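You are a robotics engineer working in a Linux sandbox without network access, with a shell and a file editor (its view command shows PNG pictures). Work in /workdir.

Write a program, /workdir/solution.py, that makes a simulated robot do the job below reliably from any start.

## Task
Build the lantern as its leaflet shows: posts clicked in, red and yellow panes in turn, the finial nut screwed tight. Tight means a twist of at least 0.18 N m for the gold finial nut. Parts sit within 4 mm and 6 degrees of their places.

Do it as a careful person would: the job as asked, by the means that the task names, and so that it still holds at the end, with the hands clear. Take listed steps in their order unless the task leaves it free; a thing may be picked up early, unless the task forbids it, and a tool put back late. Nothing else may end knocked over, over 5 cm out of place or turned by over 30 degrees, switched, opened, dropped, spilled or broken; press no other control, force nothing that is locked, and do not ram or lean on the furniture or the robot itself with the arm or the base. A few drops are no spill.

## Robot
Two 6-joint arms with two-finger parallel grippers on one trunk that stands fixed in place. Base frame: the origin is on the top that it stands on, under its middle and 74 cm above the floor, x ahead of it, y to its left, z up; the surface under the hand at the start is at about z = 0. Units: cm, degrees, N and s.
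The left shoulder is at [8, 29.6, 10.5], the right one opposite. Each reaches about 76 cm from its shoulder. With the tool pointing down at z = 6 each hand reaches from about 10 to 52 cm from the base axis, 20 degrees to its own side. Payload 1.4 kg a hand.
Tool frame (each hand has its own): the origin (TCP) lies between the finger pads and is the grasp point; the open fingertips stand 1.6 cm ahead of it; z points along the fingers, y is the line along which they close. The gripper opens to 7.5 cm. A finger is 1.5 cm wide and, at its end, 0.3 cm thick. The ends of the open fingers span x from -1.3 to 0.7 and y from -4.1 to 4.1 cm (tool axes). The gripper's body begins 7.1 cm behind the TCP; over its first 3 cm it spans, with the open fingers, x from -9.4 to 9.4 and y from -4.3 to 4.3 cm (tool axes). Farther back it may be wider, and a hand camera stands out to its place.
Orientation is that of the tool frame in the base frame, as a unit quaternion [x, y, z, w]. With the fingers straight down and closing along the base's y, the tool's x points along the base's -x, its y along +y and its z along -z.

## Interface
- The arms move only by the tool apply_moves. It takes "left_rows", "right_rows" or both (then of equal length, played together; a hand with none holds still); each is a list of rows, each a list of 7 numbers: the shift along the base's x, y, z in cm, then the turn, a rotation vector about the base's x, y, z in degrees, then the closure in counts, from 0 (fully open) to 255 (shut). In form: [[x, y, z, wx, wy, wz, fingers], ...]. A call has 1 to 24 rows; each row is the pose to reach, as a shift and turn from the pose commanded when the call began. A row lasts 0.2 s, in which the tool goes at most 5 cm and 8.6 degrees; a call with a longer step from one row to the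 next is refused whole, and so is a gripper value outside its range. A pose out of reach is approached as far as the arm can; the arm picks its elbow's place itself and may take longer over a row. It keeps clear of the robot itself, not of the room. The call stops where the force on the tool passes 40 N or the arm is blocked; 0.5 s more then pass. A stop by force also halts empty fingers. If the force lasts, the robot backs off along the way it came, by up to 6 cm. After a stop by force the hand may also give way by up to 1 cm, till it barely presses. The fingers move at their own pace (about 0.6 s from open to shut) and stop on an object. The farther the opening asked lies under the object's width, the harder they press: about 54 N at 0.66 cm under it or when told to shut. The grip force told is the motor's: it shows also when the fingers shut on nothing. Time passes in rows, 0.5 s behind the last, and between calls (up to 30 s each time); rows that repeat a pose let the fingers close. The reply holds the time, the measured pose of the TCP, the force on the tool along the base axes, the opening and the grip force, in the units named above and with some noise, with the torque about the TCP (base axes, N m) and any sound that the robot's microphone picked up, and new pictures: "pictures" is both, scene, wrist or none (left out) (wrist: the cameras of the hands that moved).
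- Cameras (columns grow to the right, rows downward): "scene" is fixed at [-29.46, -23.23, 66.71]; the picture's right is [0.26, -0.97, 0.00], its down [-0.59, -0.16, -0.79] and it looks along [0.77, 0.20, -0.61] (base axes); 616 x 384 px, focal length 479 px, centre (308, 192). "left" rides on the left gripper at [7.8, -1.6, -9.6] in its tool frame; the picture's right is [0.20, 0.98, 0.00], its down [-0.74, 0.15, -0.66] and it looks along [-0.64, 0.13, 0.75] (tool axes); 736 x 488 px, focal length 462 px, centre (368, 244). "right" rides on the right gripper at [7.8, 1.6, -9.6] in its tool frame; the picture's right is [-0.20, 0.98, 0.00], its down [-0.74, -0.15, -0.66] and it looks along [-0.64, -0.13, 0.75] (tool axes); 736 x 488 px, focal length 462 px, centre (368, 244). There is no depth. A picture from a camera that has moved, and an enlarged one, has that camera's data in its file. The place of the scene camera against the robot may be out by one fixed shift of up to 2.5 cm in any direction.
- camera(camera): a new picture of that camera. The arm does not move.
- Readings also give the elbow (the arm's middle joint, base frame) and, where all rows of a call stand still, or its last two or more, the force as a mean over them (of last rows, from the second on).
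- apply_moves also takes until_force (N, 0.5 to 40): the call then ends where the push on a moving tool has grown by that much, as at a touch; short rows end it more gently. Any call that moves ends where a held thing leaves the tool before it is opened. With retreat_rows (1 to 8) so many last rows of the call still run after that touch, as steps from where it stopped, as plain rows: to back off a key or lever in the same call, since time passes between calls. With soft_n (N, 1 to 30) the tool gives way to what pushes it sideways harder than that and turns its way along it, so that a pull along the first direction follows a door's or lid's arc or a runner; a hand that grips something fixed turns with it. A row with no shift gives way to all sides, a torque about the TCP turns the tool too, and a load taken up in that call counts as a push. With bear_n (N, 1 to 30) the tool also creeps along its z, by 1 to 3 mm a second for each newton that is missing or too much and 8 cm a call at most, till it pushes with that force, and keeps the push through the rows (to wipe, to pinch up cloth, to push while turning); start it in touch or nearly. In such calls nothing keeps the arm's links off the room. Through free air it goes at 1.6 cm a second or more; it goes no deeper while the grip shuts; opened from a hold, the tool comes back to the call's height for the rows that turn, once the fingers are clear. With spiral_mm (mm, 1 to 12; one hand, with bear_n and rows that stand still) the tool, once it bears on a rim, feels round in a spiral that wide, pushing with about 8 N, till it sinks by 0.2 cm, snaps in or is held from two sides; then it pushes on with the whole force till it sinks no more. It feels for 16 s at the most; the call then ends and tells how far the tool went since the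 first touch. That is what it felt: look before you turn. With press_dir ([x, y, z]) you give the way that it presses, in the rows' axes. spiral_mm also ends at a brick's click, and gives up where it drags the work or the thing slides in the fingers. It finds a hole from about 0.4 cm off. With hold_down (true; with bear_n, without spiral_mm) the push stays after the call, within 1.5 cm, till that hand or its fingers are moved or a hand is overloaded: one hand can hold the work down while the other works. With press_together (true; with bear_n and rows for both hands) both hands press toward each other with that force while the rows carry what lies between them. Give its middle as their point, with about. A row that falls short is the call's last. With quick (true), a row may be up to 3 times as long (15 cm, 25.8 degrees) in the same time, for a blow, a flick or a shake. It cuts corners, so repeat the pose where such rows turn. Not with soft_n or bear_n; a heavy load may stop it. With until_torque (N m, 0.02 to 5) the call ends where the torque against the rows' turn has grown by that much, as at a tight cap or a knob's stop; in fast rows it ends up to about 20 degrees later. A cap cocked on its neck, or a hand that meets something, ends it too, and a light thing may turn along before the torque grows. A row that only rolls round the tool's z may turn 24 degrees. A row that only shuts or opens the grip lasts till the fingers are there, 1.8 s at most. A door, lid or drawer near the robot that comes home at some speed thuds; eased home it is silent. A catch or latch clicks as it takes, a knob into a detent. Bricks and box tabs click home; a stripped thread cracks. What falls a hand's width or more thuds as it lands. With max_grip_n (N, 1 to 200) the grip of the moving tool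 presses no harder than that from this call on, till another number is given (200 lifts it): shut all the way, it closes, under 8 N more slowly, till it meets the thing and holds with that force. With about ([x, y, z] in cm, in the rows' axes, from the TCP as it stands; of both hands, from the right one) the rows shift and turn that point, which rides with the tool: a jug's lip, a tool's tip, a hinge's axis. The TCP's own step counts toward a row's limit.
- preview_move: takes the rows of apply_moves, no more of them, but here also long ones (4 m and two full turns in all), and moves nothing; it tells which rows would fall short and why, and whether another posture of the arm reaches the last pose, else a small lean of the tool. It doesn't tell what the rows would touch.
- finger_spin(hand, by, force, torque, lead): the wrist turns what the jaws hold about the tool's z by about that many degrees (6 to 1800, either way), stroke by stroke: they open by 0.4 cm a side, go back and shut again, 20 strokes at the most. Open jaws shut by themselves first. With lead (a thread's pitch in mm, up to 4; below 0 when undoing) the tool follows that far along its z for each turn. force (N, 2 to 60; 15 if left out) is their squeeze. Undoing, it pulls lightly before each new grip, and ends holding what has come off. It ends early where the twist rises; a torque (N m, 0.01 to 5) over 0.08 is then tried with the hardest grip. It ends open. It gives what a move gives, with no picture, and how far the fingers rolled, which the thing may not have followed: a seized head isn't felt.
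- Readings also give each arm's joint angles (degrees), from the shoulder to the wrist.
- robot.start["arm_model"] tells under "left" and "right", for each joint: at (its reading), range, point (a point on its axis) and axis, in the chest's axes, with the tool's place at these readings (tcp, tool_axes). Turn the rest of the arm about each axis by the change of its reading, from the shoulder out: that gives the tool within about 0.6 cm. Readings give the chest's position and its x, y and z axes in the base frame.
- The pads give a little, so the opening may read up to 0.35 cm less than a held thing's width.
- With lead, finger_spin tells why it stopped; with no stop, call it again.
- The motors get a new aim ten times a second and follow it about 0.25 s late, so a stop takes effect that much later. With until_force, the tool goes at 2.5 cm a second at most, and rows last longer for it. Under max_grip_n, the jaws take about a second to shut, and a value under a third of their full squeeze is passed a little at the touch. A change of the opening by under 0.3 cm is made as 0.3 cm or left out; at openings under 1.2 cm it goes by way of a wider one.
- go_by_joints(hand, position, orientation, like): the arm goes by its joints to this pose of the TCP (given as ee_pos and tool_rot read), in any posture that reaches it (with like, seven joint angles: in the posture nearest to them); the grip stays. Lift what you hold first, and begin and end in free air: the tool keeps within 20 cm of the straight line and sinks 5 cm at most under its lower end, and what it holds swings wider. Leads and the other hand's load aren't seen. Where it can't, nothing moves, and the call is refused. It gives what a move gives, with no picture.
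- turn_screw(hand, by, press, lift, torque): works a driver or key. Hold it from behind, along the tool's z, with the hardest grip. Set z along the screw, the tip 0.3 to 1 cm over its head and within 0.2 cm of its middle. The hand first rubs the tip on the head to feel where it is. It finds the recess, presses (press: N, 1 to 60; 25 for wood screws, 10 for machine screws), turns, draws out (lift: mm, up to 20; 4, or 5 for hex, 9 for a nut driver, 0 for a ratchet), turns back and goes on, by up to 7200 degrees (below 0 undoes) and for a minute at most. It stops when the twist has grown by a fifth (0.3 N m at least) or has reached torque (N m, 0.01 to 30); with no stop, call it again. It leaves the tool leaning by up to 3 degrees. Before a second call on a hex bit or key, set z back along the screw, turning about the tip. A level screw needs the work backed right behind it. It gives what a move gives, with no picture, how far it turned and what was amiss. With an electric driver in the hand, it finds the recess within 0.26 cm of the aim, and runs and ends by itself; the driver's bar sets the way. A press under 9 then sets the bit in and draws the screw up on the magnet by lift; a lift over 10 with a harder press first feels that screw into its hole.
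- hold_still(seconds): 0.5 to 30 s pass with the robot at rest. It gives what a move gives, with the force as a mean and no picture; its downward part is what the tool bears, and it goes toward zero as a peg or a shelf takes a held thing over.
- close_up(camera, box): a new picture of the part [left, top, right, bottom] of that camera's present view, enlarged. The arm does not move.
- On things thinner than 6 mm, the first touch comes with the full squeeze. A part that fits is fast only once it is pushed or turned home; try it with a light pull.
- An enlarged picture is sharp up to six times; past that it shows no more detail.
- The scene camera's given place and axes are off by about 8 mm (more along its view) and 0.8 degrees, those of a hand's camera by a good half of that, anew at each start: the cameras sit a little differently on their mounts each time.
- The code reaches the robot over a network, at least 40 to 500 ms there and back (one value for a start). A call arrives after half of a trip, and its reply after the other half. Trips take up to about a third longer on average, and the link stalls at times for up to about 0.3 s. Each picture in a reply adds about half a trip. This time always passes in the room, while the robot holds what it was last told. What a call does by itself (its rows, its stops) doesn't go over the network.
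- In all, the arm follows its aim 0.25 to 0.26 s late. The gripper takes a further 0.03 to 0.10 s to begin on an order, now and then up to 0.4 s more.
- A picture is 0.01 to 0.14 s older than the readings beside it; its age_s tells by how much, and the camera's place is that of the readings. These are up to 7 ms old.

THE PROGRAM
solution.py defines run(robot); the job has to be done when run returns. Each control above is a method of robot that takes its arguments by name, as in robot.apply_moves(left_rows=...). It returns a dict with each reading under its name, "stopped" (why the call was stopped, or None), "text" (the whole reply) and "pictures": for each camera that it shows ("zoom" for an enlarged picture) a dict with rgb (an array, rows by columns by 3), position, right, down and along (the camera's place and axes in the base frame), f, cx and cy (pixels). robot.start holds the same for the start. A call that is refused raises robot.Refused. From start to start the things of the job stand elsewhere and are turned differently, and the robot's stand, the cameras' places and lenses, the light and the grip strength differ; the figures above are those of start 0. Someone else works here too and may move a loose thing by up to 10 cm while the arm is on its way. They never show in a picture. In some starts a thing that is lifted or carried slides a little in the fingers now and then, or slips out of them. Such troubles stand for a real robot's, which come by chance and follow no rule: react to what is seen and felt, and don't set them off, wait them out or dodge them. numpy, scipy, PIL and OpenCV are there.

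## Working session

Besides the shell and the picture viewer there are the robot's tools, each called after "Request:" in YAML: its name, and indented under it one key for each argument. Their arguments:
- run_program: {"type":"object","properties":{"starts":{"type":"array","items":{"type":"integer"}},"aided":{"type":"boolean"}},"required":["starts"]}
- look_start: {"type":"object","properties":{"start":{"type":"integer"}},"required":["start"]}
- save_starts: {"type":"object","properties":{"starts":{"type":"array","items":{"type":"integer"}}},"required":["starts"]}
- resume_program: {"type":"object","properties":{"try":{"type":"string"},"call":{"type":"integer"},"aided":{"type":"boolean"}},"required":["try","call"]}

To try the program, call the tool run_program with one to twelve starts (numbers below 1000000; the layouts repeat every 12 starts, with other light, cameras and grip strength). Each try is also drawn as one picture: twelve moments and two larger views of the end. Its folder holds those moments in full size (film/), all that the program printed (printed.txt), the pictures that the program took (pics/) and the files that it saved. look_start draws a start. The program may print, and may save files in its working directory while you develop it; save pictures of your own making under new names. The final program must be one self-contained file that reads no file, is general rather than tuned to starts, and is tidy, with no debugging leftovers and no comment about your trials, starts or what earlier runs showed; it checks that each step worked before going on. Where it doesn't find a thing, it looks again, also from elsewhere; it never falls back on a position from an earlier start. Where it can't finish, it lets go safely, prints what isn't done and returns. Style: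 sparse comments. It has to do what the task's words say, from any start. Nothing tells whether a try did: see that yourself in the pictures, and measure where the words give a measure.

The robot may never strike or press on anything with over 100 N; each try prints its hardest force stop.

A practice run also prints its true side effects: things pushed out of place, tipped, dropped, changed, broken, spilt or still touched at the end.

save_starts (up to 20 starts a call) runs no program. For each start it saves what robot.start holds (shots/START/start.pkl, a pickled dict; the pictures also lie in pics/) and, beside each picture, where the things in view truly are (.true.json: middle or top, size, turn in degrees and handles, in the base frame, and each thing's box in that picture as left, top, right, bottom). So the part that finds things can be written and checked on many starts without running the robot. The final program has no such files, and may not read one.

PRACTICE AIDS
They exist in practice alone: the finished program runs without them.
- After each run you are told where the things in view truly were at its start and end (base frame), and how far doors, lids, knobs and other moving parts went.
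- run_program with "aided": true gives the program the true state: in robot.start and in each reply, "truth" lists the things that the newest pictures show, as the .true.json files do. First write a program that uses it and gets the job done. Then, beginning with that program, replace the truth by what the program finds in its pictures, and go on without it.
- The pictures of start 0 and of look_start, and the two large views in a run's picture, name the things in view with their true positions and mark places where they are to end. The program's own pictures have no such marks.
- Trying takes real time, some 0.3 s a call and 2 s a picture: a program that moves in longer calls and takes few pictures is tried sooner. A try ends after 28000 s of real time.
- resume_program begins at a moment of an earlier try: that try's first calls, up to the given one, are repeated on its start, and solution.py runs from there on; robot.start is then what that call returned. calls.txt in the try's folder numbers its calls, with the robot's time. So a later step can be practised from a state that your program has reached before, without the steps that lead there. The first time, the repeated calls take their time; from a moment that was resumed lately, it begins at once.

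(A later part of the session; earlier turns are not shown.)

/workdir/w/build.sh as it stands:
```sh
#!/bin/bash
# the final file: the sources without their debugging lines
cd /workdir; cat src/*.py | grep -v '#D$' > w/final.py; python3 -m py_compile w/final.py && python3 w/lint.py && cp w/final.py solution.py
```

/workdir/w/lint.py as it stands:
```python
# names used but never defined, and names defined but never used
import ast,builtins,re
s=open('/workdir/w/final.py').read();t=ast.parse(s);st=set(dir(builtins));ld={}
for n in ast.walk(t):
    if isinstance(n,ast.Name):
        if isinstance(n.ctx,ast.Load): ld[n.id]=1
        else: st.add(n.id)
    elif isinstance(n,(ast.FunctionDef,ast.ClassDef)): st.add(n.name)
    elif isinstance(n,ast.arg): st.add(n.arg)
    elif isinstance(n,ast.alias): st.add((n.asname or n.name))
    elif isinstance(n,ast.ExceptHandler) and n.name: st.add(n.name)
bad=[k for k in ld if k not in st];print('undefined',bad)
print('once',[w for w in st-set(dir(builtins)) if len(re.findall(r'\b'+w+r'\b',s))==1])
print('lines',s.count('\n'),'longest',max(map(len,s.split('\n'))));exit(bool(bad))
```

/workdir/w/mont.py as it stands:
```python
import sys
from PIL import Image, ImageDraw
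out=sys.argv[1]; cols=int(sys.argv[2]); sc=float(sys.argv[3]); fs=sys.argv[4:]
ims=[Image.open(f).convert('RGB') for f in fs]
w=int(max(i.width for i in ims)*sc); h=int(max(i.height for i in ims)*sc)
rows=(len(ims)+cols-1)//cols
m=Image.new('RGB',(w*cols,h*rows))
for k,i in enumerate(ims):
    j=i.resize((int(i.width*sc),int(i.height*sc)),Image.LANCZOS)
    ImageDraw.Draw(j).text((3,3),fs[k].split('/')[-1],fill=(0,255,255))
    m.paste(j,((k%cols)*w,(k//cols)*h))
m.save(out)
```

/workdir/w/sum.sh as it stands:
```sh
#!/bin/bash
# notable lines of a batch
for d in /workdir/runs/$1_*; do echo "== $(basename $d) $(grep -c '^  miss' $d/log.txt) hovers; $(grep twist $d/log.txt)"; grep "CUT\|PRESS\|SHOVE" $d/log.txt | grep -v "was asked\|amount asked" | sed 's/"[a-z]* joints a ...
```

Request:
run_program:
  starts: [423,395,396,397,398,400,401]

```text
start 423: the program ran to its end; ended at 1272 s after 873 calls; force stops 0; side effects: none; picture: runs/065_start423/film.png
truly, at the start (base frame, cm): lantern base middle [27.0, -8.0, 7.2], turned -124.0 degrees; red lantern pane middle [34.3, -26.3, 5.1], turned -93.0 degrees; yellow lantern pane middle [33.9, -34.9, 5.1], turned -93.0 degrees; red lantern pane middle [41.4, -35.3, 5.1], turned -93.0 degrees; yellow lantern pane middle [41.8, -26.7, 5.1], turned -93.0 degrees; red lantern pane middle [49.2, -27.0, 5.1], turned -93.0 degrees; yellow lantern pane middle [48.8, -35.6, 5.1], turned -93.0 degrees; ring light middle [51.3, 6.1, 2.2], turned 27.0 degrees; lantern roof middle [53.0, -11.0, 1.9], turned -90.0 degrees; lantern post middle [23.5, 23.6, 5.3], turned -85.0 degrees; lantern post middle [24.1, 16.7, 5.3], turned -85.0 degrees; lantern post middle [30.5, 24.2, 5.3], turned -85.0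 degrees; lantern post middle [31.1, 17.2, 5.3], turned -85.0 degrees; lantern post middle [37.5, 24.8, 5.3], turned -85.0 degrees; lantern post middle [38.0, 17.8, 5.3], turned -85.0 degrees; gold finial nut middle [49.2, 13.9, 1.3], turned 10.0 degrees
truly, at the end (base frame, cm): lantern base middle [27.0, -7.3, 7.2], turned -129.0 degrees; red lantern pane middle [22.2, -3.5, 5.7], turned 51.0 degrees; red lantern pane middle [32.6, -5.2, 5.7], turned -69.0 degrees; yellow lantern pane middle [28.0, -0.9, 5.7], turned 171.0 degrees; lantern roof middle [27.0, -7.3, 11.6], turned -70.0 degrees; lantern post middle [19.9, -6.2, 5.9], turned -147.0 degrees; lantern post middle [24.4, -0.6, 5.9], turned -129.0 degrees; lantern post middle [31.5, -1.7, 5.9], turned -120.0 degrees; gold finial nut middle [27.0, -7.3, 15.3], turned -37.0 degrees; fork carton middle [31.0, 34.4, 2.8], turned -90.0 degrees; short gold divider middle [31.0, 38.4, 1.8], turned 0.0 degrees; post holder middle [30.8, 20.7, 1.0], turned -85.0 degrees; divider holder middle [38.5, 37.7, 0.7], turned -90.0 degrees; long gold divider middle [38.5, 41.9, 1.8], turned 0.0 degrees; pane holder middle [41.6, -31.0, 1.0], turned -93.0 degrees; short gold divider middle [46.0, 34.9, 1.8], turned 0.0 degrees
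The lantern is built. [873]
cpu 102 MB 247 [873]

start 395: the program ran to its end; ended at 1485 s after 941 calls; force stops 0; side effects: none; picture: runs/065_start395/film.png
truly, at the start (base frame, cm): lantern base middle [36.0, -7.0, 7.2], turned -14.0 degrees; red lantern pane middle [52.5, -5.3, 5.1], turned -3.0 degrees; yellow lantern pane middle [61.1, -5.8, 5.1], turned -3.0 degrees; red lantern pane middle [61.5, 1.7, 5.1], turned -3.0 degrees; yellow lantern pane middle [52.9, 2.2, 5.1], turned -3.0 degrees; red lantern pane middle [53.4, 9.7, 5.1], turned -3.0 degrees; yellow lantern pane middle [61.9, 9.2, 5.1], turned -3.0 degrees; ring light middle [3.1, 14.7, 2.2], turned 36.0 degrees; lantern roof middle [34.2, 16.7, 1.9], turned -1.0 degrees; lantern post middle [13.0, 0.5, 5.3], turned 4.0 degrees; lantern post middle [20.0, 0.9, 5.3], turned 4.0 degrees; lantern post middle [12.5, 7.5, 5.3], turned 4.0 degrees; lantern post middle [19.5, 7.9, 5.3], turned 4.0 degrees; lantern post middle [12.0, 14.5, 5.3], turned 4.0 degrees; lantern post middle [19.0, 14.9, 5.3], turned 4.0 degrees; gold finial nut middle [16.2, -10.0, 1.3], turned 152.0 degrees
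truly, at the end (base frame, cm): lantern base middle [35.5, -6.7, 7.2], turned -18.0 degrees; red lantern pane middle [29.5, -7.9, 5.7], turned -78.0 degrees; yellow lantern pane middle [33.6, -12.6, 5.7], turned -18.0 degrees; lantern roof middle [35.6, -6.6, 11.6], turned -18.0 degrees; lantern post middle [30.2, -11.5, 5.9], turned -67.0 degrees; lantern post middle [28.7, -4.4, 5.9], turned 23.0 degrees; gold finial nut middle [35.5, -6.7, 15.3], turned 131.0 degrees; lantern leaflet middle [36.0, 37.1, 13.3], turned 0.0 degrees; post holder middle [16.0, 7.7, 1.0], turned 4.0 degrees
Setback: no clear way for the left arm [62]
The lantern is built. [941]
cpu 88 MB 264 [941]

start 396: the program ran to its end; ended at 1137 s after 808 calls; force stops 0; side effects: none; picture: runs/065_start396/film.png
truly, at the start (base frame, cm): lantern base middle [36.1, -14.3, 7.2], turned 63.0 degrees; red lantern pane middle [54.3, -3.2, 5.1], turned 3.0 degrees; yellow lantern pane middle [62.9, -2.8, 5.1], turned 3.0 degrees; red lantern pane middle [62.5, 4.7, 5.1], turned 3.0 degrees; yellow lantern pane middle [53.9, 4.2, 5.1], turned 3.0 degrees; red lantern pane middle [53.6, 11.7, 5.1], turned 3.0 degrees; yellow lantern pane middle [62.2, 12.2, 5.1], turned 3.0 degrees; ring light middle [19.6, 14.4, 2.2], turned -33.0 degrees; lantern roof middle [35.4, 17.9, 1.9], turned 0.0 degrees; lantern post middle [10.4, -12.5, 5.3], turned 1.0 degrees; lantern post middle [17.4, -12.4, 5.3], turned 1.0 degrees; lantern post middle [10.3, -5.5, 5.3], turned 1.0 degrees; lantern post middle [17.3, -5.4, 5.3], turned 1.0 degrees; lantern post middle [10.2, 1.5, 5.3], turned 1.0 degrees; lantern post middle [17.2, 1.6, 5.3], turned 1.0 degrees; gold finial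 nut middle [33.0, 5.2, 1.3], turned -111.0 degrees
truly, at the end (base frame, cm): lantern base middle [35.6, -14.2, 7.2], turned 62.0 degrees; red lantern pane middle [41.0, -10.9, 5.7], turned -58.0 degrees; yellow lantern pane middle [30.1, -17.6, 5.7], turned -58.0 degrees; red lantern pane middle [29.9, -11.2, 5.7], turned -118.0 degrees; yellow lantern pane middle [35.5, -8.0, 5.7], turned 2.0 degrees; lantern roof middle [35.7, -14.3, 11.6], turned -59.0 degrees; lantern post middle [28.4, -14.4, 5.9], turned 2.0 degrees; lantern post middle [42.8, -14.0, 5.9], turned -38.0 degrees; lantern post middle [32.2, -20.5, 5.9], turned -29.0 degrees; lantern post middle [31.9, -8.1, 5.9], turned 2.0 degrees; lantern post middle [39.1, -7.9, 5.9], turned -38.0 degrees; gold finial nut middle [35.6, -14.2, 15.3], turned 170.0 degrees; lantern leaflet middle [36.0, 37.1, 13.3], turned 0.0 degrees; post holder middle [13.8, -5.5, 1.0], turned 1.0 degrees
The lantern is built. [808]
cpu 75 MB 260 [808]

start 397: the program ran to its end; ended at 1474 s after 972 calls; force stops 0; side effects: none; picture: runs/065_start397/film.png
truly, at the start (base frame, cm): lantern base middle [19.8, -12.8, 7.2], turned 66.0 degrees; red lantern pane middle [28.9, -31.3, 5.1], turned -103.0 degrees; yellow lantern pane middle [26.9, -39.6, 5.1], turned -103.0 degrees; red lantern pane middle [34.2, -41.4, 5.1], turned -103.0 degrees; yellow lantern pane middle [36.2, -33.0, 5.1], turned -103.0 degrees; red lantern pane middle [43.5, -34.7, 5.1], turned -103.0 degrees; yellow lantern pane middle [41.5, -43.1, 5.1], turned -103.0 degrees; lantern roof middle [47.3, -14.6, 1.9], turned -97.0 degrees; lantern post middle [18.2, 20.0, 5.3], turned -82.0 degrees; lantern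 post middle [19.2, 13.1, 5.3], turned -82.0 degrees; lantern post middle [26.1, 14.0, 5.3], turned -82.0 degrees; gold finial nut middle [14.4, 3.2, 1.3], turned 147.0 degrees; short gold divider middle [41.0, 29.9, 1.8], turned 0.0 degrees; short gold divider middle [41.0, 33.4, 1.8], turned 0.0 degrees; divider holder middle [33.5, 32.7, 0.7], turned -90.0 degrees; long gold divider middle [33.5, 36.9, 1.8], turned 0.0 degrees
truly, at the end (base frame, cm): lantern base middle [20.3, -12.9, 7.2], turned 61.0 degrees; red lantern pane middle [20.5, -18.9, 5.7], turned 1.0 degrees; red lantern pane middle [25.9, -9.6, 5.7], turned -59.0 degrees; yellow lantern pane middle [20.2, -6.7, 5.7], turned -179.0 degrees; lantern roof middle [20.4, -13.0, 11.6], turned -58.0 degrees; lantern post middle [24.0, -19.1, 5.9], turned -129.0 degrees; lantern post middle [27.5, -12.8, 5.9], turned -120.0 degrees; lantern post middle [16.6, -6.7, 5.9], turned -149.0 degrees; lantern post middle [13.1, -13.1, 5.9], turned 163.0 degrees; lantern post middle [23.8, -6.6, 5.9], turned -101.0 degrees; gold finial nut middle [20.3, -12.9, 15.3], turned -61.0 degrees; fork carton middle [26.0, 29.4, 2.8], turned -90.0 degrees; short gold divider middle [26.0, 33.4, 1.8], turned 0.0 degrees; long gold divider middle [33.5, 36.9, 1.8], turned 0.0 degrees; divider holder middle [33.5, 32.7, 0.7], turned -90.0 degrees; short gold divider middle [41.0, 29.9, 1.8], turned 0.0 degrees
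The lantern is built. [972]
cpu 95 MB 250 [972]

start 398: the program ran to its end; ended at 1655 s after 849 calls; force stops 0; side effects: none; picture: runs/065_start398/film.png
truly, at the start (base frame, cm): lantern base middle [20.2, -7.9, 7.2], turned -54.0 degrees; red lantern pane middle [25.9, -26.9, 5.1], turned -97.0 degrees; yellow lantern pane middle [24.8, -35.5, 5.1], turned -97.0 degrees; red lantern pane middle [32.3, -36.4, 5.1], turned -97.0 degrees; yellow lantern pane middle [33.3, -27.8, 5.1], turned -97.0 degrees; red lantern pane middle [40.8, -28.7, 5.1], turned -97.0 degrees; yellow lantern pane middle [39.7, -37.3, 5.1], turned -97.0 degrees; lantern roof middle [42.7, -7.0, 1.9], turned -86.0 degrees; lantern post middle [29.5, 26.8, 5.3], turned -100.0 degrees; lantern post middle [36.4, 25.6, 5.3], turned -100.0 degrees; lantern post middle [43.3, 24.4, 5.3], turned -100.0 degrees; lantern post middle [42.1, 17.5, 5.3], turned -100.0 degrees; gold finial nut middle [4.4, 12.1, 1.3], turned -74.0 degrees; short gold divider middle [36.0, 34.9, 1.8], turned 0.0 degrees; pane holder middle [32.8, -32.1, 1.0], turned -97.0 degrees; short gold divider middle [36.0, 38.4, 1.8], turned 0.0 degrees
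truly, at the end (base frame, cm): lantern base middle [19.9, -8.3, 7.2], turned -55.0 degrees; lantern roof middle [20.0, -8.4, 11.6], turned -55.0 degrees; gold finial nut middle [19.9, -8.3, 15.3], turned -44.0 degrees; fork carton middle [21.0, 34.4, 2.8], turned -90.0 degrees; pane holder middle [32.8, -32.1, 1.0], turned -97.0 degrees; short gold divider middle [36.0, 34.9, 1.8], turned 0.0 degrees; divider holder middle [28.5, 37.7, 0.7], turned -90.0 degrees; short gold divider middle [36.0, 38.4, 1.8], turned 0.0 degrees; post holder middle [35.8, 22.1, 1.0], turned -100.0 degrees
Setback: the nut lies otherwise than planned [655]
The lantern is built. [849]
cpu 129 MB 250 [849]

start 400: the program ran to its end; ended at 1506 s after 779 calls; force stops 0; side effects: none; picture: runs/065_start400/film.png
truly, at the start (base frame, cm): lantern base middle [23.4, -10.6, 7.2], turned 94.0 degrees; red lantern pane middle [29.9, -33.0, 5.1], turned -89.0 degrees; yellow lantern pane middle [30.0, -41.6, 5.1], turned -89.0 degrees; red lantern pane middle [37.5, -41.5, 5.1], turned -89.0 degrees; yellow lantern pane middle [37.4, -32.9, 5.1], turned -89.0 degrees; red lantern pane middle [44.9, -32.8, 5.1], turned -89.0 degrees; yellow lantern pane middle [45.0, -41.4, 5.1], turned -89.0 degrees; ring light middle [49.8, 14.5, 2.2], turned -154.0 degrees; lantern roof middle [47.8, -15.4, 1.9], turned -100.0 degrees; lantern post middle [26.4, 20.6, 5.3], turned -91.0 degrees; lantern post middle [26.3, 13.6, 5.3], turned -91.0 degrees; lantern post middle [33.4, 20.4, 5.3], turned -91.0 degrees; lantern post middle [33.3, 13.4, 5.3], turned -91.0 degrees; lantern post middle [40.4, 20.3, 5.3], turned -91.0 degrees; lantern post middle [40.3,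 13.3, 5.3], turned -91.0 degrees; gold finial nut middle [44.3, 2.8, 1.3], turned 176.0 degrees
truly, at the end (base frame, cm): lantern base middle [22.9, -10.7, 7.2], turned 94.0 degrees; yellow lantern pane middle [19.6, -5.7, 5.7], turned 34.0 degrees; red lantern pane middle [25.7, -5.1, 5.7], turned -26.0 degrees; lantern roof middle [22.9, -10.7, 11.6], turned -87.0 degrees; lantern post middle [28.9, -6.7, 5.9], turned -137.0 degrees; lantern post middle [16.5, -7.5, 5.9], turned -148.0 degrees; gold finial nut middle [22.9, -10.7, 15.3], turned -55.0 degrees; fork carton middle [31.0, 29.4, 2.8], turned -90.0 degrees; short gold divider middle [31.0, 33.4, 1.8], turned 0.0 degrees; long gold divider middle [38.5, 36.9, 1.8], turned 0.0 degrees; pane holder middle [37.5, -37.2, 1.0], turned -89.0 degrees; divider holder middle [38.5, 32.7, 0.7], turned -90.0 degrees; post holder middle [33.4, 16.9, 1.0], turned -91.0 degrees; short gold divider middle [46.0, 29.9, 1.8], turned 0.0 degrees; short gold divider middle [46.0, 33.4, 1.8], turned 0.0 degrees; long red box middle [31.5, 58.4, 1.7], turned -90.0 degrees
The lantern is built. [779]
cpu 72 MB 248 [779]

start 401: the program ran to its end; ended at 1173 s after 838 calls; force stops 0; side effects: none; picture: runs/065_start401/film.png
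truly, at the start (base frame, cm): lantern base middle [27.8, -14.5, 7.2], turned -59.0 degrees; red lantern pane middle [29.5, -32.2, 5.1], turned -96.0 degrees; yellow lantern pane middle [28.6, -40.7, 5.1], turned -96.0 degrees; red lantern pane middle [36.1, -41.5, 5.1], turned -96.0 degrees; yellow lantern pane middle [37.0, -32.9, 5.1], turned -96.0 degrees; red lantern pane middle [44.4, -33.7, 5.1], turned -96.0 degrees; yellow lantern pane middle [43.6, -42.3, 5.1], turned -96.0 degrees; lantern roof middle [50.3, -14.6, 1.9], turned -95.0 degrees; lantern post middle [31.9, 20.8, 5.3], turned -94.0 degrees; lantern post middle [38.8, 20.3, 5.3], turned -94.0 degrees; lantern post middle [38.3, 13.4, 5.3], turned -94.0 degrees; lantern post middle [45.8, 19.8, 5.3], turned -94.0 degrees; short gold divider middle [46.0, 29.9, 1.8], turned 0.0 degrees; divider holder middle [38.5, 32.7, 0.7], turned -90.0 degrees; short gold divider middle [46.0, 33.4, 1.8], turned 0.0 degrees; long gold divider middle [38.5, 36.9, 1.8], turned 0.0 degrees
truly, at the end (base frame, cm): lantern base middle [27.6, -14.7, 7.2], turned -60.0 degrees; yellow lantern pane middle [27.6, -8.5, 5.7], turned 0.0 degrees; lantern roof middle [27.7, -14.8, 11.6], turned -120.0 degrees; lantern post middle [31.2, -8.5, 5.9], turned -130.0 degrees; gold finial nut middle [27.6, -14.7, 15.3], turned 83.0 degrees; fork carton middle [31.0, 29.4, 2.8], turned -90.0 degrees; short gold divider middle [31.0, 33.4, 1.8], turned 0.0 degrees; long gold divider middle [38.5, 36.9, 1.8], turned 0.0 degrees; divider holder middle [38.5, 32.7, 0.7], turned -90.0 degrees; pane holder middle [36.5, -37.2, 1.0], turned -96.0 degrees; short gold divider middle [46.0, 29.9, 1.8], turned 0.0 degrees; short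 gold divider middle [46.0, 33.4, 1.8], turned 0.0 degrees; post holder middle [38.6, 16.9, 1.0], turned -94.0 degrees; long red box middle [31.5, 58.4, 1.7], turned -90.0 degrees
Setback: the ring is not seen where it was [53]
The lantern is built. [838]
cpu 85 MB 289 [838]
```

```bash
cd /workdir; w/sum.sh 065; for d in runs/065_*; do echo $d $(grep "^  room" $d/log.txt | awk '{print $2}' | sort -n | head -4 | tr '\n' ' '); done; grep -l "leant" runs/06[0-5]_*/log.txt runs/05[5-9]_*/log.txt; python3 w/mont.py w/m1.png 2 0.55 runs/065_start398/film.png runs/065_start401/film.png
```

```text
== 065_start395 23 hovers; The nut's twist is 0.37 N m.
== 065_start396 22 hovers; The nut's twist is 0.34 N m.
== 065_start397 24 hovers; The nut's twist is 0.34 N m.
== 065_start398 20 hovers; The nut's twist is 0.38 N m.
  CUT right 628 q [ 57. -13. 111.  59.   2.  -3.] tcp [20.32 -8.3  14.36] F [-0.2 -0.6  0.7] ['the right tool went since the first touch: [-0.04, -0.12, -0.65]', 'stopped in row 2 (right hand): it sank and bears again, or is held from two sides; the commanded 
== 065_start400 17 hovers; The nut's twist is 0.46 N m.
  CUT right 599 q [ 49. -10. 110.  62.  -7.  23.] tcp [ 23.19 -10.59  14.17] F [1.1 1.1 2.4] ['the right tool went since the first touch: [-0.01, 0.1, -2.47]', 'stopped in row 2 (right hand): it sank and bears again, or is held from two sides; the commanded po
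== 065_start401 19 hovers; The nut's twist is 0.32 N m.
== 065_start423 19 hovers; The nut's twist is 0.43 N m.
  CUT right 655 q [ 45.  -7. 109.  52.  -1.  -3.] tcp [27.67 -7.88 14.2 ] F [-2.8 -2.8 -1.2] ['the right tool went since the first touch: [-0.15, 0.27, -3.61]', 'stopped in row 2 (right hand): it sank and bears again, or is held from two sides; the commanded p
runs/065_start395 2.2 2.2 2.2 3.0
runs/065_start396 1.8 2.9 3.0 3.0
runs/065_start397 1.9 2.1 2.5 2.6
runs/065_start398 1.1 2.1 2.2 2.3
runs/065_start400 2.0 2.9 3.0 3.0
runs/065_start401 2.4 2.4 2.7 2.9
runs/065_start423 2.3 3.0 3.0 3.1
runs/064_start423/log.txt
```

View /workdir/runs/065_start398/film.png

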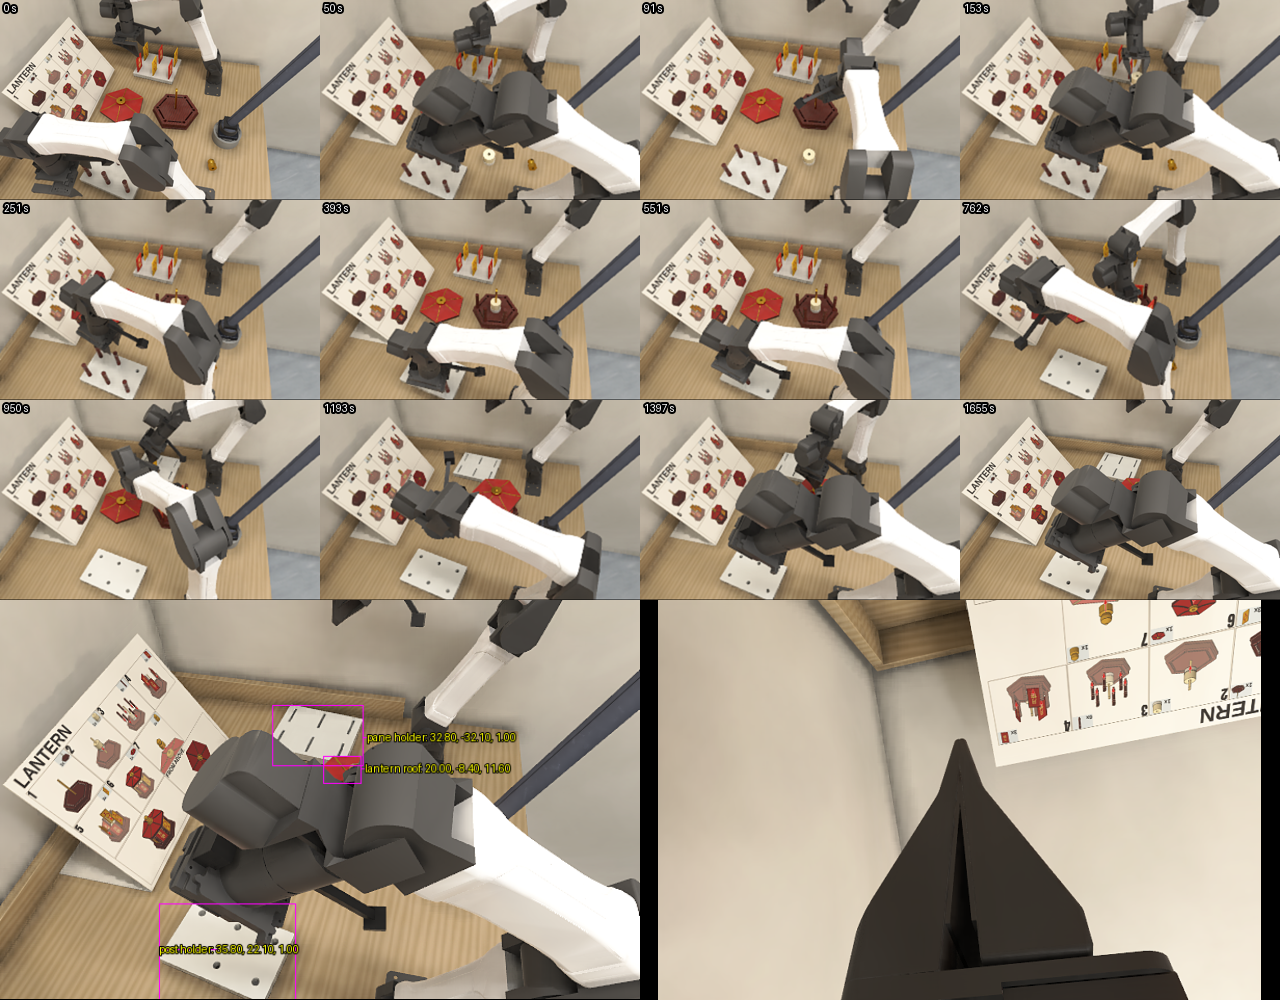

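```bash
cd /workdir && w/build.sh && cp solution.py w/final_v3.py && wc solution.py && grep -n "#D\|open(\|pickle\|truth" solution.py; grep -n "print(" solution.py
```

```text
undefined []
once ['run']
lines 2294 longest 138
  2294  14826 117735 solution.py
660:    """One arm. Its readings differ from the truth: `hand` is the best estimate of the true tool pose."""
2165:                print(f"The nut's twist is {arm.torque[2] - friction:.2f} N m.")
2221:        print("A post was pressed hard, but no click was heard.")
2271:                print("Setback:", trouble)
2283:                print("Setback:", trouble)
2291:        print("Giving up:", trouble)
2294:    print("Not done: " + ", ".join(left) if left else "The lantern is built.")
```

Request:
run_program:
  starts: [432,433,434,435,436,437]

```text
start 432: the program ran to its end; ended at 1122 s after 830 calls; force stops 0; side effects: none; picture: runs/066_start432/film.png
truly, at the start (base frame, cm): lantern base middle [36.1, -14.3, 7.2], turned 63.0 degrees; red lantern pane middle [54.3, -3.2, 5.1], turned 3.0 degrees; yellow lantern pane middle [62.9, -2.8, 5.1], turned 3.0 degrees; red lantern pane middle [62.5, 4.7, 5.1], turned 3.0 degrees; yellow lantern pane middle [53.9, 4.2, 5.1], turned 3.0 degrees; red lantern pane middle [53.6, 11.7, 5.1], turned 3.0 degrees; yellow lantern pane middle [62.2, 12.2, 5.1], turned 3.0 degrees; ring light middle [19.6, 14.4, 2.2], turned -33.0 degrees; lantern roof middle [35.4, 17.9, 1.9], turned 0.0 degrees; lantern post middle [10.4, -12.5, 5.3], turned 1.0 degrees; lantern post middle [17.4, -12.4, 5.3], turned 1.0 degrees; lantern post middle [10.3, -5.5, 5.3], turned 1.0 degrees; lantern post middle [17.3, -5.4, 5.3], turned 1.0 degrees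; lantern post middle [10.2, 1.5, 5.3], turned 1.0 degrees; lantern post middle [17.2, 1.6, 5.3], turned 1.0 degrees; gold finial nut middle [33.0, 5.2, 1.3], turned -111.0 degrees
truly, at the end (base frame, cm): lantern base middle [36.1, -14.3, 7.2], turned 63.0 degrees; yellow lantern pane middle [30.9, -17.6, 5.7], turned -58.0 degrees; red lantern pane middle [30.8, -11.5, 5.7], turned -117.0 degrees; lantern roof middle [36.2, -14.3, 11.6], turned -57.0 degrees; lantern post middle [28.9, -14.6, 5.9], turned 2.0 degrees; lantern post middle [32.8, -20.7, 5.9], turned -27.0 degrees; lantern post middle [32.3, -8.2, 5.9], turned -7.0 degrees; lantern post middle [43.3, -13.9, 5.9], turned -46.0 degrees; gold finial nut middle [36.1, -14.3, 15.3], turned -157.0 degrees; lantern leaflet middle [36.0, 37.1, 13.3], turned 0.0 degrees; post holder middle [13.8, -5.5, 1.0], turned 1.0 degrees
The nut's twist is 0.32 N m.
The lantern is built.

start 433: the program ran to its end; ended at 1242 s after 894 calls; force stops 0; side effects: none; picture: runs/066_start433/film.png
truly, at the start (base frame, cm): lantern base middle [19.8, -12.8, 7.2], turned 66.0 degrees; red lantern pane middle [28.9, -31.3, 5.1], turned -103.0 degrees; yellow lantern pane middle [26.9, -39.6, 5.1], turned -103.0 degrees; red lantern pane middle [34.2, -41.4, 5.1], turned -103.0 degrees; yellow lantern pane middle [36.2, -33.0, 5.1], turned -103.0 degrees; red lantern pane middle [43.5, -34.7, 5.1], turned -103.0 degrees; yellow lantern pane middle [41.5, -43.1, 5.1], turned -103.0 degrees; ring light middle [44.8, 6.5, 2.2], turned -24.0 degrees; lantern roof middle [47.3, -14.6, 1.9], turned -97.0 degrees; lantern post middle [18.2, 20.0, 5.3], turned -82.0 degrees; lantern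 post middle [19.2, 13.1, 5.3], turned -82.0 degrees; lantern post middle [25.1, 21.0, 5.3], turned -82.0 degrees; lantern post middle [26.1, 14.0, 5.3], turned -82.0 degrees; lantern post middle [33.0, 15.0, 5.3], turned -82.0 degrees; gold finial nut middle [14.4, 3.2, 1.3], turned 147.0 degrees; short gold divider middle [41.0, 29.9, 1.8], turned 0.0 degrees
truly, at the end (base frame, cm): lantern base middle [19.4, -12.9, 7.2], turned 66.0 degrees; red lantern pane middle [13.8, -10.3, 5.7], turned 66.0 degrees; red lantern pane middle [24.3, -9.4, 5.7], turned -54.0 degrees; yellow lantern pane middle [18.8, -6.7, 5.7], turned -174.0 degrees; lantern roof middle [19.5, -12.8, 11.6], turned -52.0 degrees; lantern post middle [15.2, -7.1, 5.9], turned -144.0 degrees; lantern post middle [12.3, -13.6, 5.9], turned 165.0 degrees; lantern post middle [22.4, -6.3, 5.9], turned -95.0 degrees; gold finial nut middle [19.4, -12.9, 15.3], turned -77.0 degrees; fork carton middle [26.0, 29.4, 2.8], turned -90.0 degrees; short gold divider middle [26.0, 33.4, 1.8], turned 0.0 degrees; long gold divider middle [33.5, 36.9, 1.8], turned 0.0 degrees; divider holder middle [33.5, 32.7, 0.7], turned -90.0 degrees; pane holder middle [35.2, -37.2, 1.0], turned -103.0 degrees; short gold divider middle [41.0, 29.9, 1.8], turned 0.0 degrees; post holder middle [25.6, 17.5, 1.0], turned -82.0 degrees
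The nut's twist is 0.34 N m.
The lantern is built.

start 434: the program ran to its end; ended at 1438 s after 887 calls; force stops 0; side effects: none; picture: runs/066_start434/film.png
truly, at the start (base frame, cm): lantern base middle [20.2, -7.9, 7.2], turned -54.0 degrees; red lantern pane middle [25.9, -26.9, 5.1], turned -97.0 degrees; yellow lantern pane middle [24.8, -35.5, 5.1], turned -97.0 degrees; red lantern pane middle [32.3, -36.4, 5.1], turned -97.0 degrees; yellow lantern pane middle [33.3, -27.8, 5.1], turned -97.0 degrees; red lantern pane middle [40.8, -28.7, 5.1], turned -97.0 degrees; yellow lantern pane middle [39.7, -37.3, 5.1], turned -97.0 degrees; ring light middle [19.0, 13.1, 2.2], turned 45.0 degrees; lantern roof middle [42.7, -7.0, 1.9], turned -86.0 degrees; lantern post middle [29.5, 26.8, 5.3], turned -100.0 degrees; lantern post middle [28.3, 19.9, 5.3], turned -100.0 degrees; lantern post middle [36.4, 25.6, 5.3], turned -100.0 degrees; lantern post middle [35.2, 18.7, 5.3], turned -100.0 degrees; lantern post middle [43.3, 24.4, 5.3], turned -100.0 degrees; lantern post middle [42.1, 17.5, 5.3], turned -100.0 degrees; gold finial nut middle [4.4, 12.1, 1.3], turned -74.0 degrees
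truly, at the end (base frame, cm): lantern base middle [20.0, -7.9, 7.2], turned -54.0 degrees; red lantern pane middle [14.3, -5.3, 5.7], turned 66.0 degrees; red lantern pane middle [24.8, -4.4, 5.7], turned -54.0 degrees; yellow lantern pane middle [19.4, -1.7, 5.7], turned -174.0 degrees; lantern roof middle [20.0, -8.0, 11.6], turned -54.0 degrees; lantern post middle [22.9, -1.3, 5.9], turned -134.0 degrees; lantern post middle [15.8, -2.1, 5.9], turned 156.0 degrees; gold finial nut middle [20.0, -7.9, 15.3], turned 153.0 degrees; fork carton middle [21.0, 34.4, 2.8], turned -90.0 degrees; pane holder middle [32.8, -32.1, 1.0], turned -97.0 degrees; short gold divider middle [21.0, 38.4, 1.8], turned 0.0 degrees; short gold divider middle [36.0, 34.9, 1.8], turned 0.0 degrees; divider holder middle [28.5, 37.7, 0.7], turned -90.0 degrees; long gold divider middle [28.5, 41.9, 1.8], turned 0.0 degrees; short gold divider middle [36.0, 38.4, 1.8], turned 0.0 degrees; post holder middle [35.8, 22.1, 1.0], turned -100.0 degrees
Setback: the roof does not sit right
Setback: the nut lies otherwise than planned
The nut's twist is 0.42 N m.
The lantern is built.

start 435: the program ran to its end; ended at 1216 s after 888 calls; force stops 0; side effects: none; picture: runs/066_start435/film.png
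truly, at the start (base frame, cm): lantern base middle [27.0, -8.0, 7.2], turned -124.0 degrees; red lantern pane middle [34.3, -26.3, 5.1], turned -93.0 degrees; yellow lantern pane middle [33.9, -34.9, 5.1], turned -93.0 degrees; red lantern pane middle [41.4, -35.3, 5.1], turned -93.0 degrees; yellow lantern pane middle [41.8, -26.7, 5.1], turned -93.0 degrees; red lantern pane middle [49.2, -27.0, 5.1], turned -93.0 degrees; yellow lantern pane middle [48.8, -35.6, 5.1], turned -93.0 degrees; ring light middle [51.3, 6.1, 2.2], turned 27.0 degrees; lantern roof middle [53.0, -11.0, 1.9], turned -90.0 degrees; lantern post middle [23.5, 23.6, 5.3], turned -85.0 degrees; lantern post middle [24.1, 16.7, 5.3], turned -85.0 degrees; lantern post middle [30.5, 24.2, 5.3], turned -85.0 degrees; lantern post middle [31.1, 17.2, 5.3], turned -85.0 degrees; lantern post middle [37.5, 24.8, 5.3], turned -85.0 degrees; lantern post middle [38.0, 17.8, 5.3], turned -85.0 degrees; gold finial nut middle [49.2, 13.9, 1.3], turned 10.0 degrees
truly, at the end (base frame, cm): lantern base middle [27.2, -7.4, 7.2], turned -128.0 degrees; red lantern pane middle [33.0, -5.0, 5.7], turned -68.0 degrees; yellow lantern pane middle [28.1, -1.2, 5.7], turned 172.0 degrees; lantern roof middle [27.2, -7.4, 11.6], turned -68.0 degrees; lantern post middle [34.3, -8.3, 5.9], turned -114.0 degrees; lantern post middle [31.6, -1.7, 5.9], turned -120.0 degrees; gold finial nut middle [27.2, -7.3, 15.3], turned -66.0 degrees; fork carton middle [31.0, 34.4, 2.8], turned -90.0 degrees; short gold divider middle [31.0, 38.4, 1.8], turned 0.0 degrees; post holder middle [30.8, 20.7, 1.0], turned -85.0 degrees; divider holder middle [38.5, 37.7, 0.7], turned -90.0 degrees; pane holder middle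 [41.6, -31.0, 1.0], turned -93.0 degrees; long gold divider middle [38.5, 41.9, 1.8], turned 0.0 degrees; short gold divider middle [46.0, 34.9, 1.8], turned 0.0 degrees; short gold divider middle [46.0, 38.4, 1.8], turned 0.0 degrees
The nut's twist is 0.32 N m.
The lantern is built.

start 436: the program ran to its end; ended at 1243 s after 802 calls; force stops 0; side effects: none; picture: runs/066_start436/film.png
truly, at the start (base frame, cm): lantern base middle [23.4, -10.6, 7.2], turned 94.0 degrees; red lantern pane middle [29.9, -33.0, 5.1], turned -89.0 degrees; yellow lantern pane middle [30.0, -41.6, 5.1], turned -89.0 degrees; red lantern pane middle [37.5, -41.5, 5.1], turned -89.0 degrees; yellow lantern pane middle [37.4, -32.9, 5.1], turned -89.0 degrees; red lantern pane middle [44.9, -32.8, 5.1], turned -89.0 degrees; yellow lantern pane middle [45.0, -41.4, 5.1], turned -89.0 degrees; ring light middle [49.8, 14.5, 2.2], turned -154.0 degrees; lantern roof middle [47.8, -15.4, 1.9], turned -100.0 degrees; lantern post middle [26.4, 20.6, 5.3], turned -91.0 degrees; lantern post middle [26.3, 13.6, 5.3], turned -91.0 degrees; lantern post middle [33.4, 20.4, 5.3], turned -91.0 degrees; lantern post middle [33.3, 13.4, 5.3], turned -91.0 degrees; lantern post middle [40.4, 20.3, 5.3], turned -91.0 degrees; lantern post middle [40.3, 13.3, 5.3], turned -91.0 degrees; gold finial nut middle [44.3, 2.8, 1.3], turned 176.0 degrees
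truly, at the end (base frame, cm): lantern base middle [23.1, -10.8, 7.2], turned 94.0 degrees; lantern roof middle [23.2, -10.8, 11.6], turned -86.0 degrees; gold finial nut middle [23.1, -10.8, 15.3], turned -54.0 degrees; fork carton middle [31.0, 29.4, 2.8], turned -90.0 degrees; short gold divider middle [31.0, 33.4, 1.8], turned 0.0 degrees; long gold divider middle [38.5, 36.9, 1.8], turned 0.0 degrees; pane holder middle [37.5, -37.2, 1.0], turned -89.0 degrees; divider holder middle [38.5, 32.7, 0.7], turned -90.0 degrees; post holder middle [33.4, 16.9, 1.0], turned -91.0 degrees; short gold divider middle [46.0, 29.9, 1.8], turned 0.0 degrees; short gold divider middle [46.0, 33.4, 1.8], turned 0.0 degrees
The nut's twist is 0.31 N m.
The lantern is built.

start 437: the program ran to its end; ended at 1432 s after 902 calls; force stops 0; side effects: none; picture: runs/066_start437/film.png
truly, at the start (base frame, cm): lantern base middle [27.8, -14.5, 7.2], turned -59.0 degrees; red lantern pane middle [29.5, -32.2, 5.1], turned -96.0 degrees; yellow lantern pane middle [28.6, -40.7, 5.1], turned -96.0 degrees; red lantern pane middle [36.1, -41.5, 5.1], turned -96.0 degrees; yellow lantern pane middle [37.0, -32.9, 5.1], turned -96.0 degrees; red lantern pane middle [44.4, -33.7, 5.1], turned -96.0 degrees; yellow lantern pane middle [43.6, -42.3, 5.1], turned -96.0 degrees; ring light middle [44.5, 0.5, 2.2], turned 145.0 degrees; lantern roof middle [50.3, -14.6, 1.9], turned -95.0 degrees; lantern post middle [31.9, 20.8, 5.3], turned -94.0 degrees; lantern post middle [31.4, 13.9, 5.3], turned -94.0 degrees; lantern post middle [38.8, 20.3, 5.3], turned -94.0 degrees; lantern post middle [38.3, 13.4, 5.3], turned -94.0 degrees; lantern post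 middle [45.8, 19.8, 5.3], turned -94.0 degrees; lantern post middle [45.3, 12.9, 5.3], turned -94.0 degrees; gold finial nut middle [51.6, 6.2, 1.3], turned 145.0 degrees
truly, at the end (base frame, cm): lantern base middle [27.5, -14.8, 7.2], turned -60.0 degrees; yellow lantern pane middle [22.3, -11.8, 5.7], turned 60.0 degrees; lantern roof middle [27.5, -14.8, 11.6], turned -116.0 degrees; lantern post middle [23.9, -8.6, 5.9], turned -139.0 degrees; lantern post middle [20.3, -14.8, 5.9], turned -148.0 degrees; gold finial nut middle [27.5, -14.8, 15.3], turned -90.0 degrees; fork carton middle [31.0, 29.4, 2.8], turned -90.0 degrees; short gold divider middle [31.0, 33.4, 1.8], turned 0.0 degrees; long gold divider middle [38.5, 36.9, 1.8], turned 0.0 degrees; pane holder middle [36.6, -37.2, 1.0], turned -96.0 degrees; divider holder middle [38.5, 32.7, 0.7], turned -90.0 degrees; short gold divider middle [46.0, 29.9, 1.8], turned 0.0 degrees; post holder middle [38.6, 16.9, 1.0], turned -94.0 degrees; short gold divider middle [46.0, 33.4, 1.8], turned 0.0 degrees
Setback: the ring is not seen where it was
The nut's twist is 0.37 N m.
The lantern is built.
```

```bash
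cd /workdir && cmp solution.py w/final_v3.py && echo same && ls runs | tail -8; for s in 432 433 434 435 436 437; do ls runs/066_start$s | tr '\n' ' '; echo; done
```

```text
same
065_start401
065_start423
066_start432
066_start433
066_start434
066_start435
066_start436
066_start437
calls.txt film film.png pics printed.txt solution.py 
calls.txt film film.png pics printed.txt solution.py 
calls.txt film film.png pics printed.txt solution.py 
calls.txt film film.png pics printed.txt solution.py 
calls.txt film film.png pics printed.txt solution.py 
calls.txt film film.png pics printed.txt solution.py 
```

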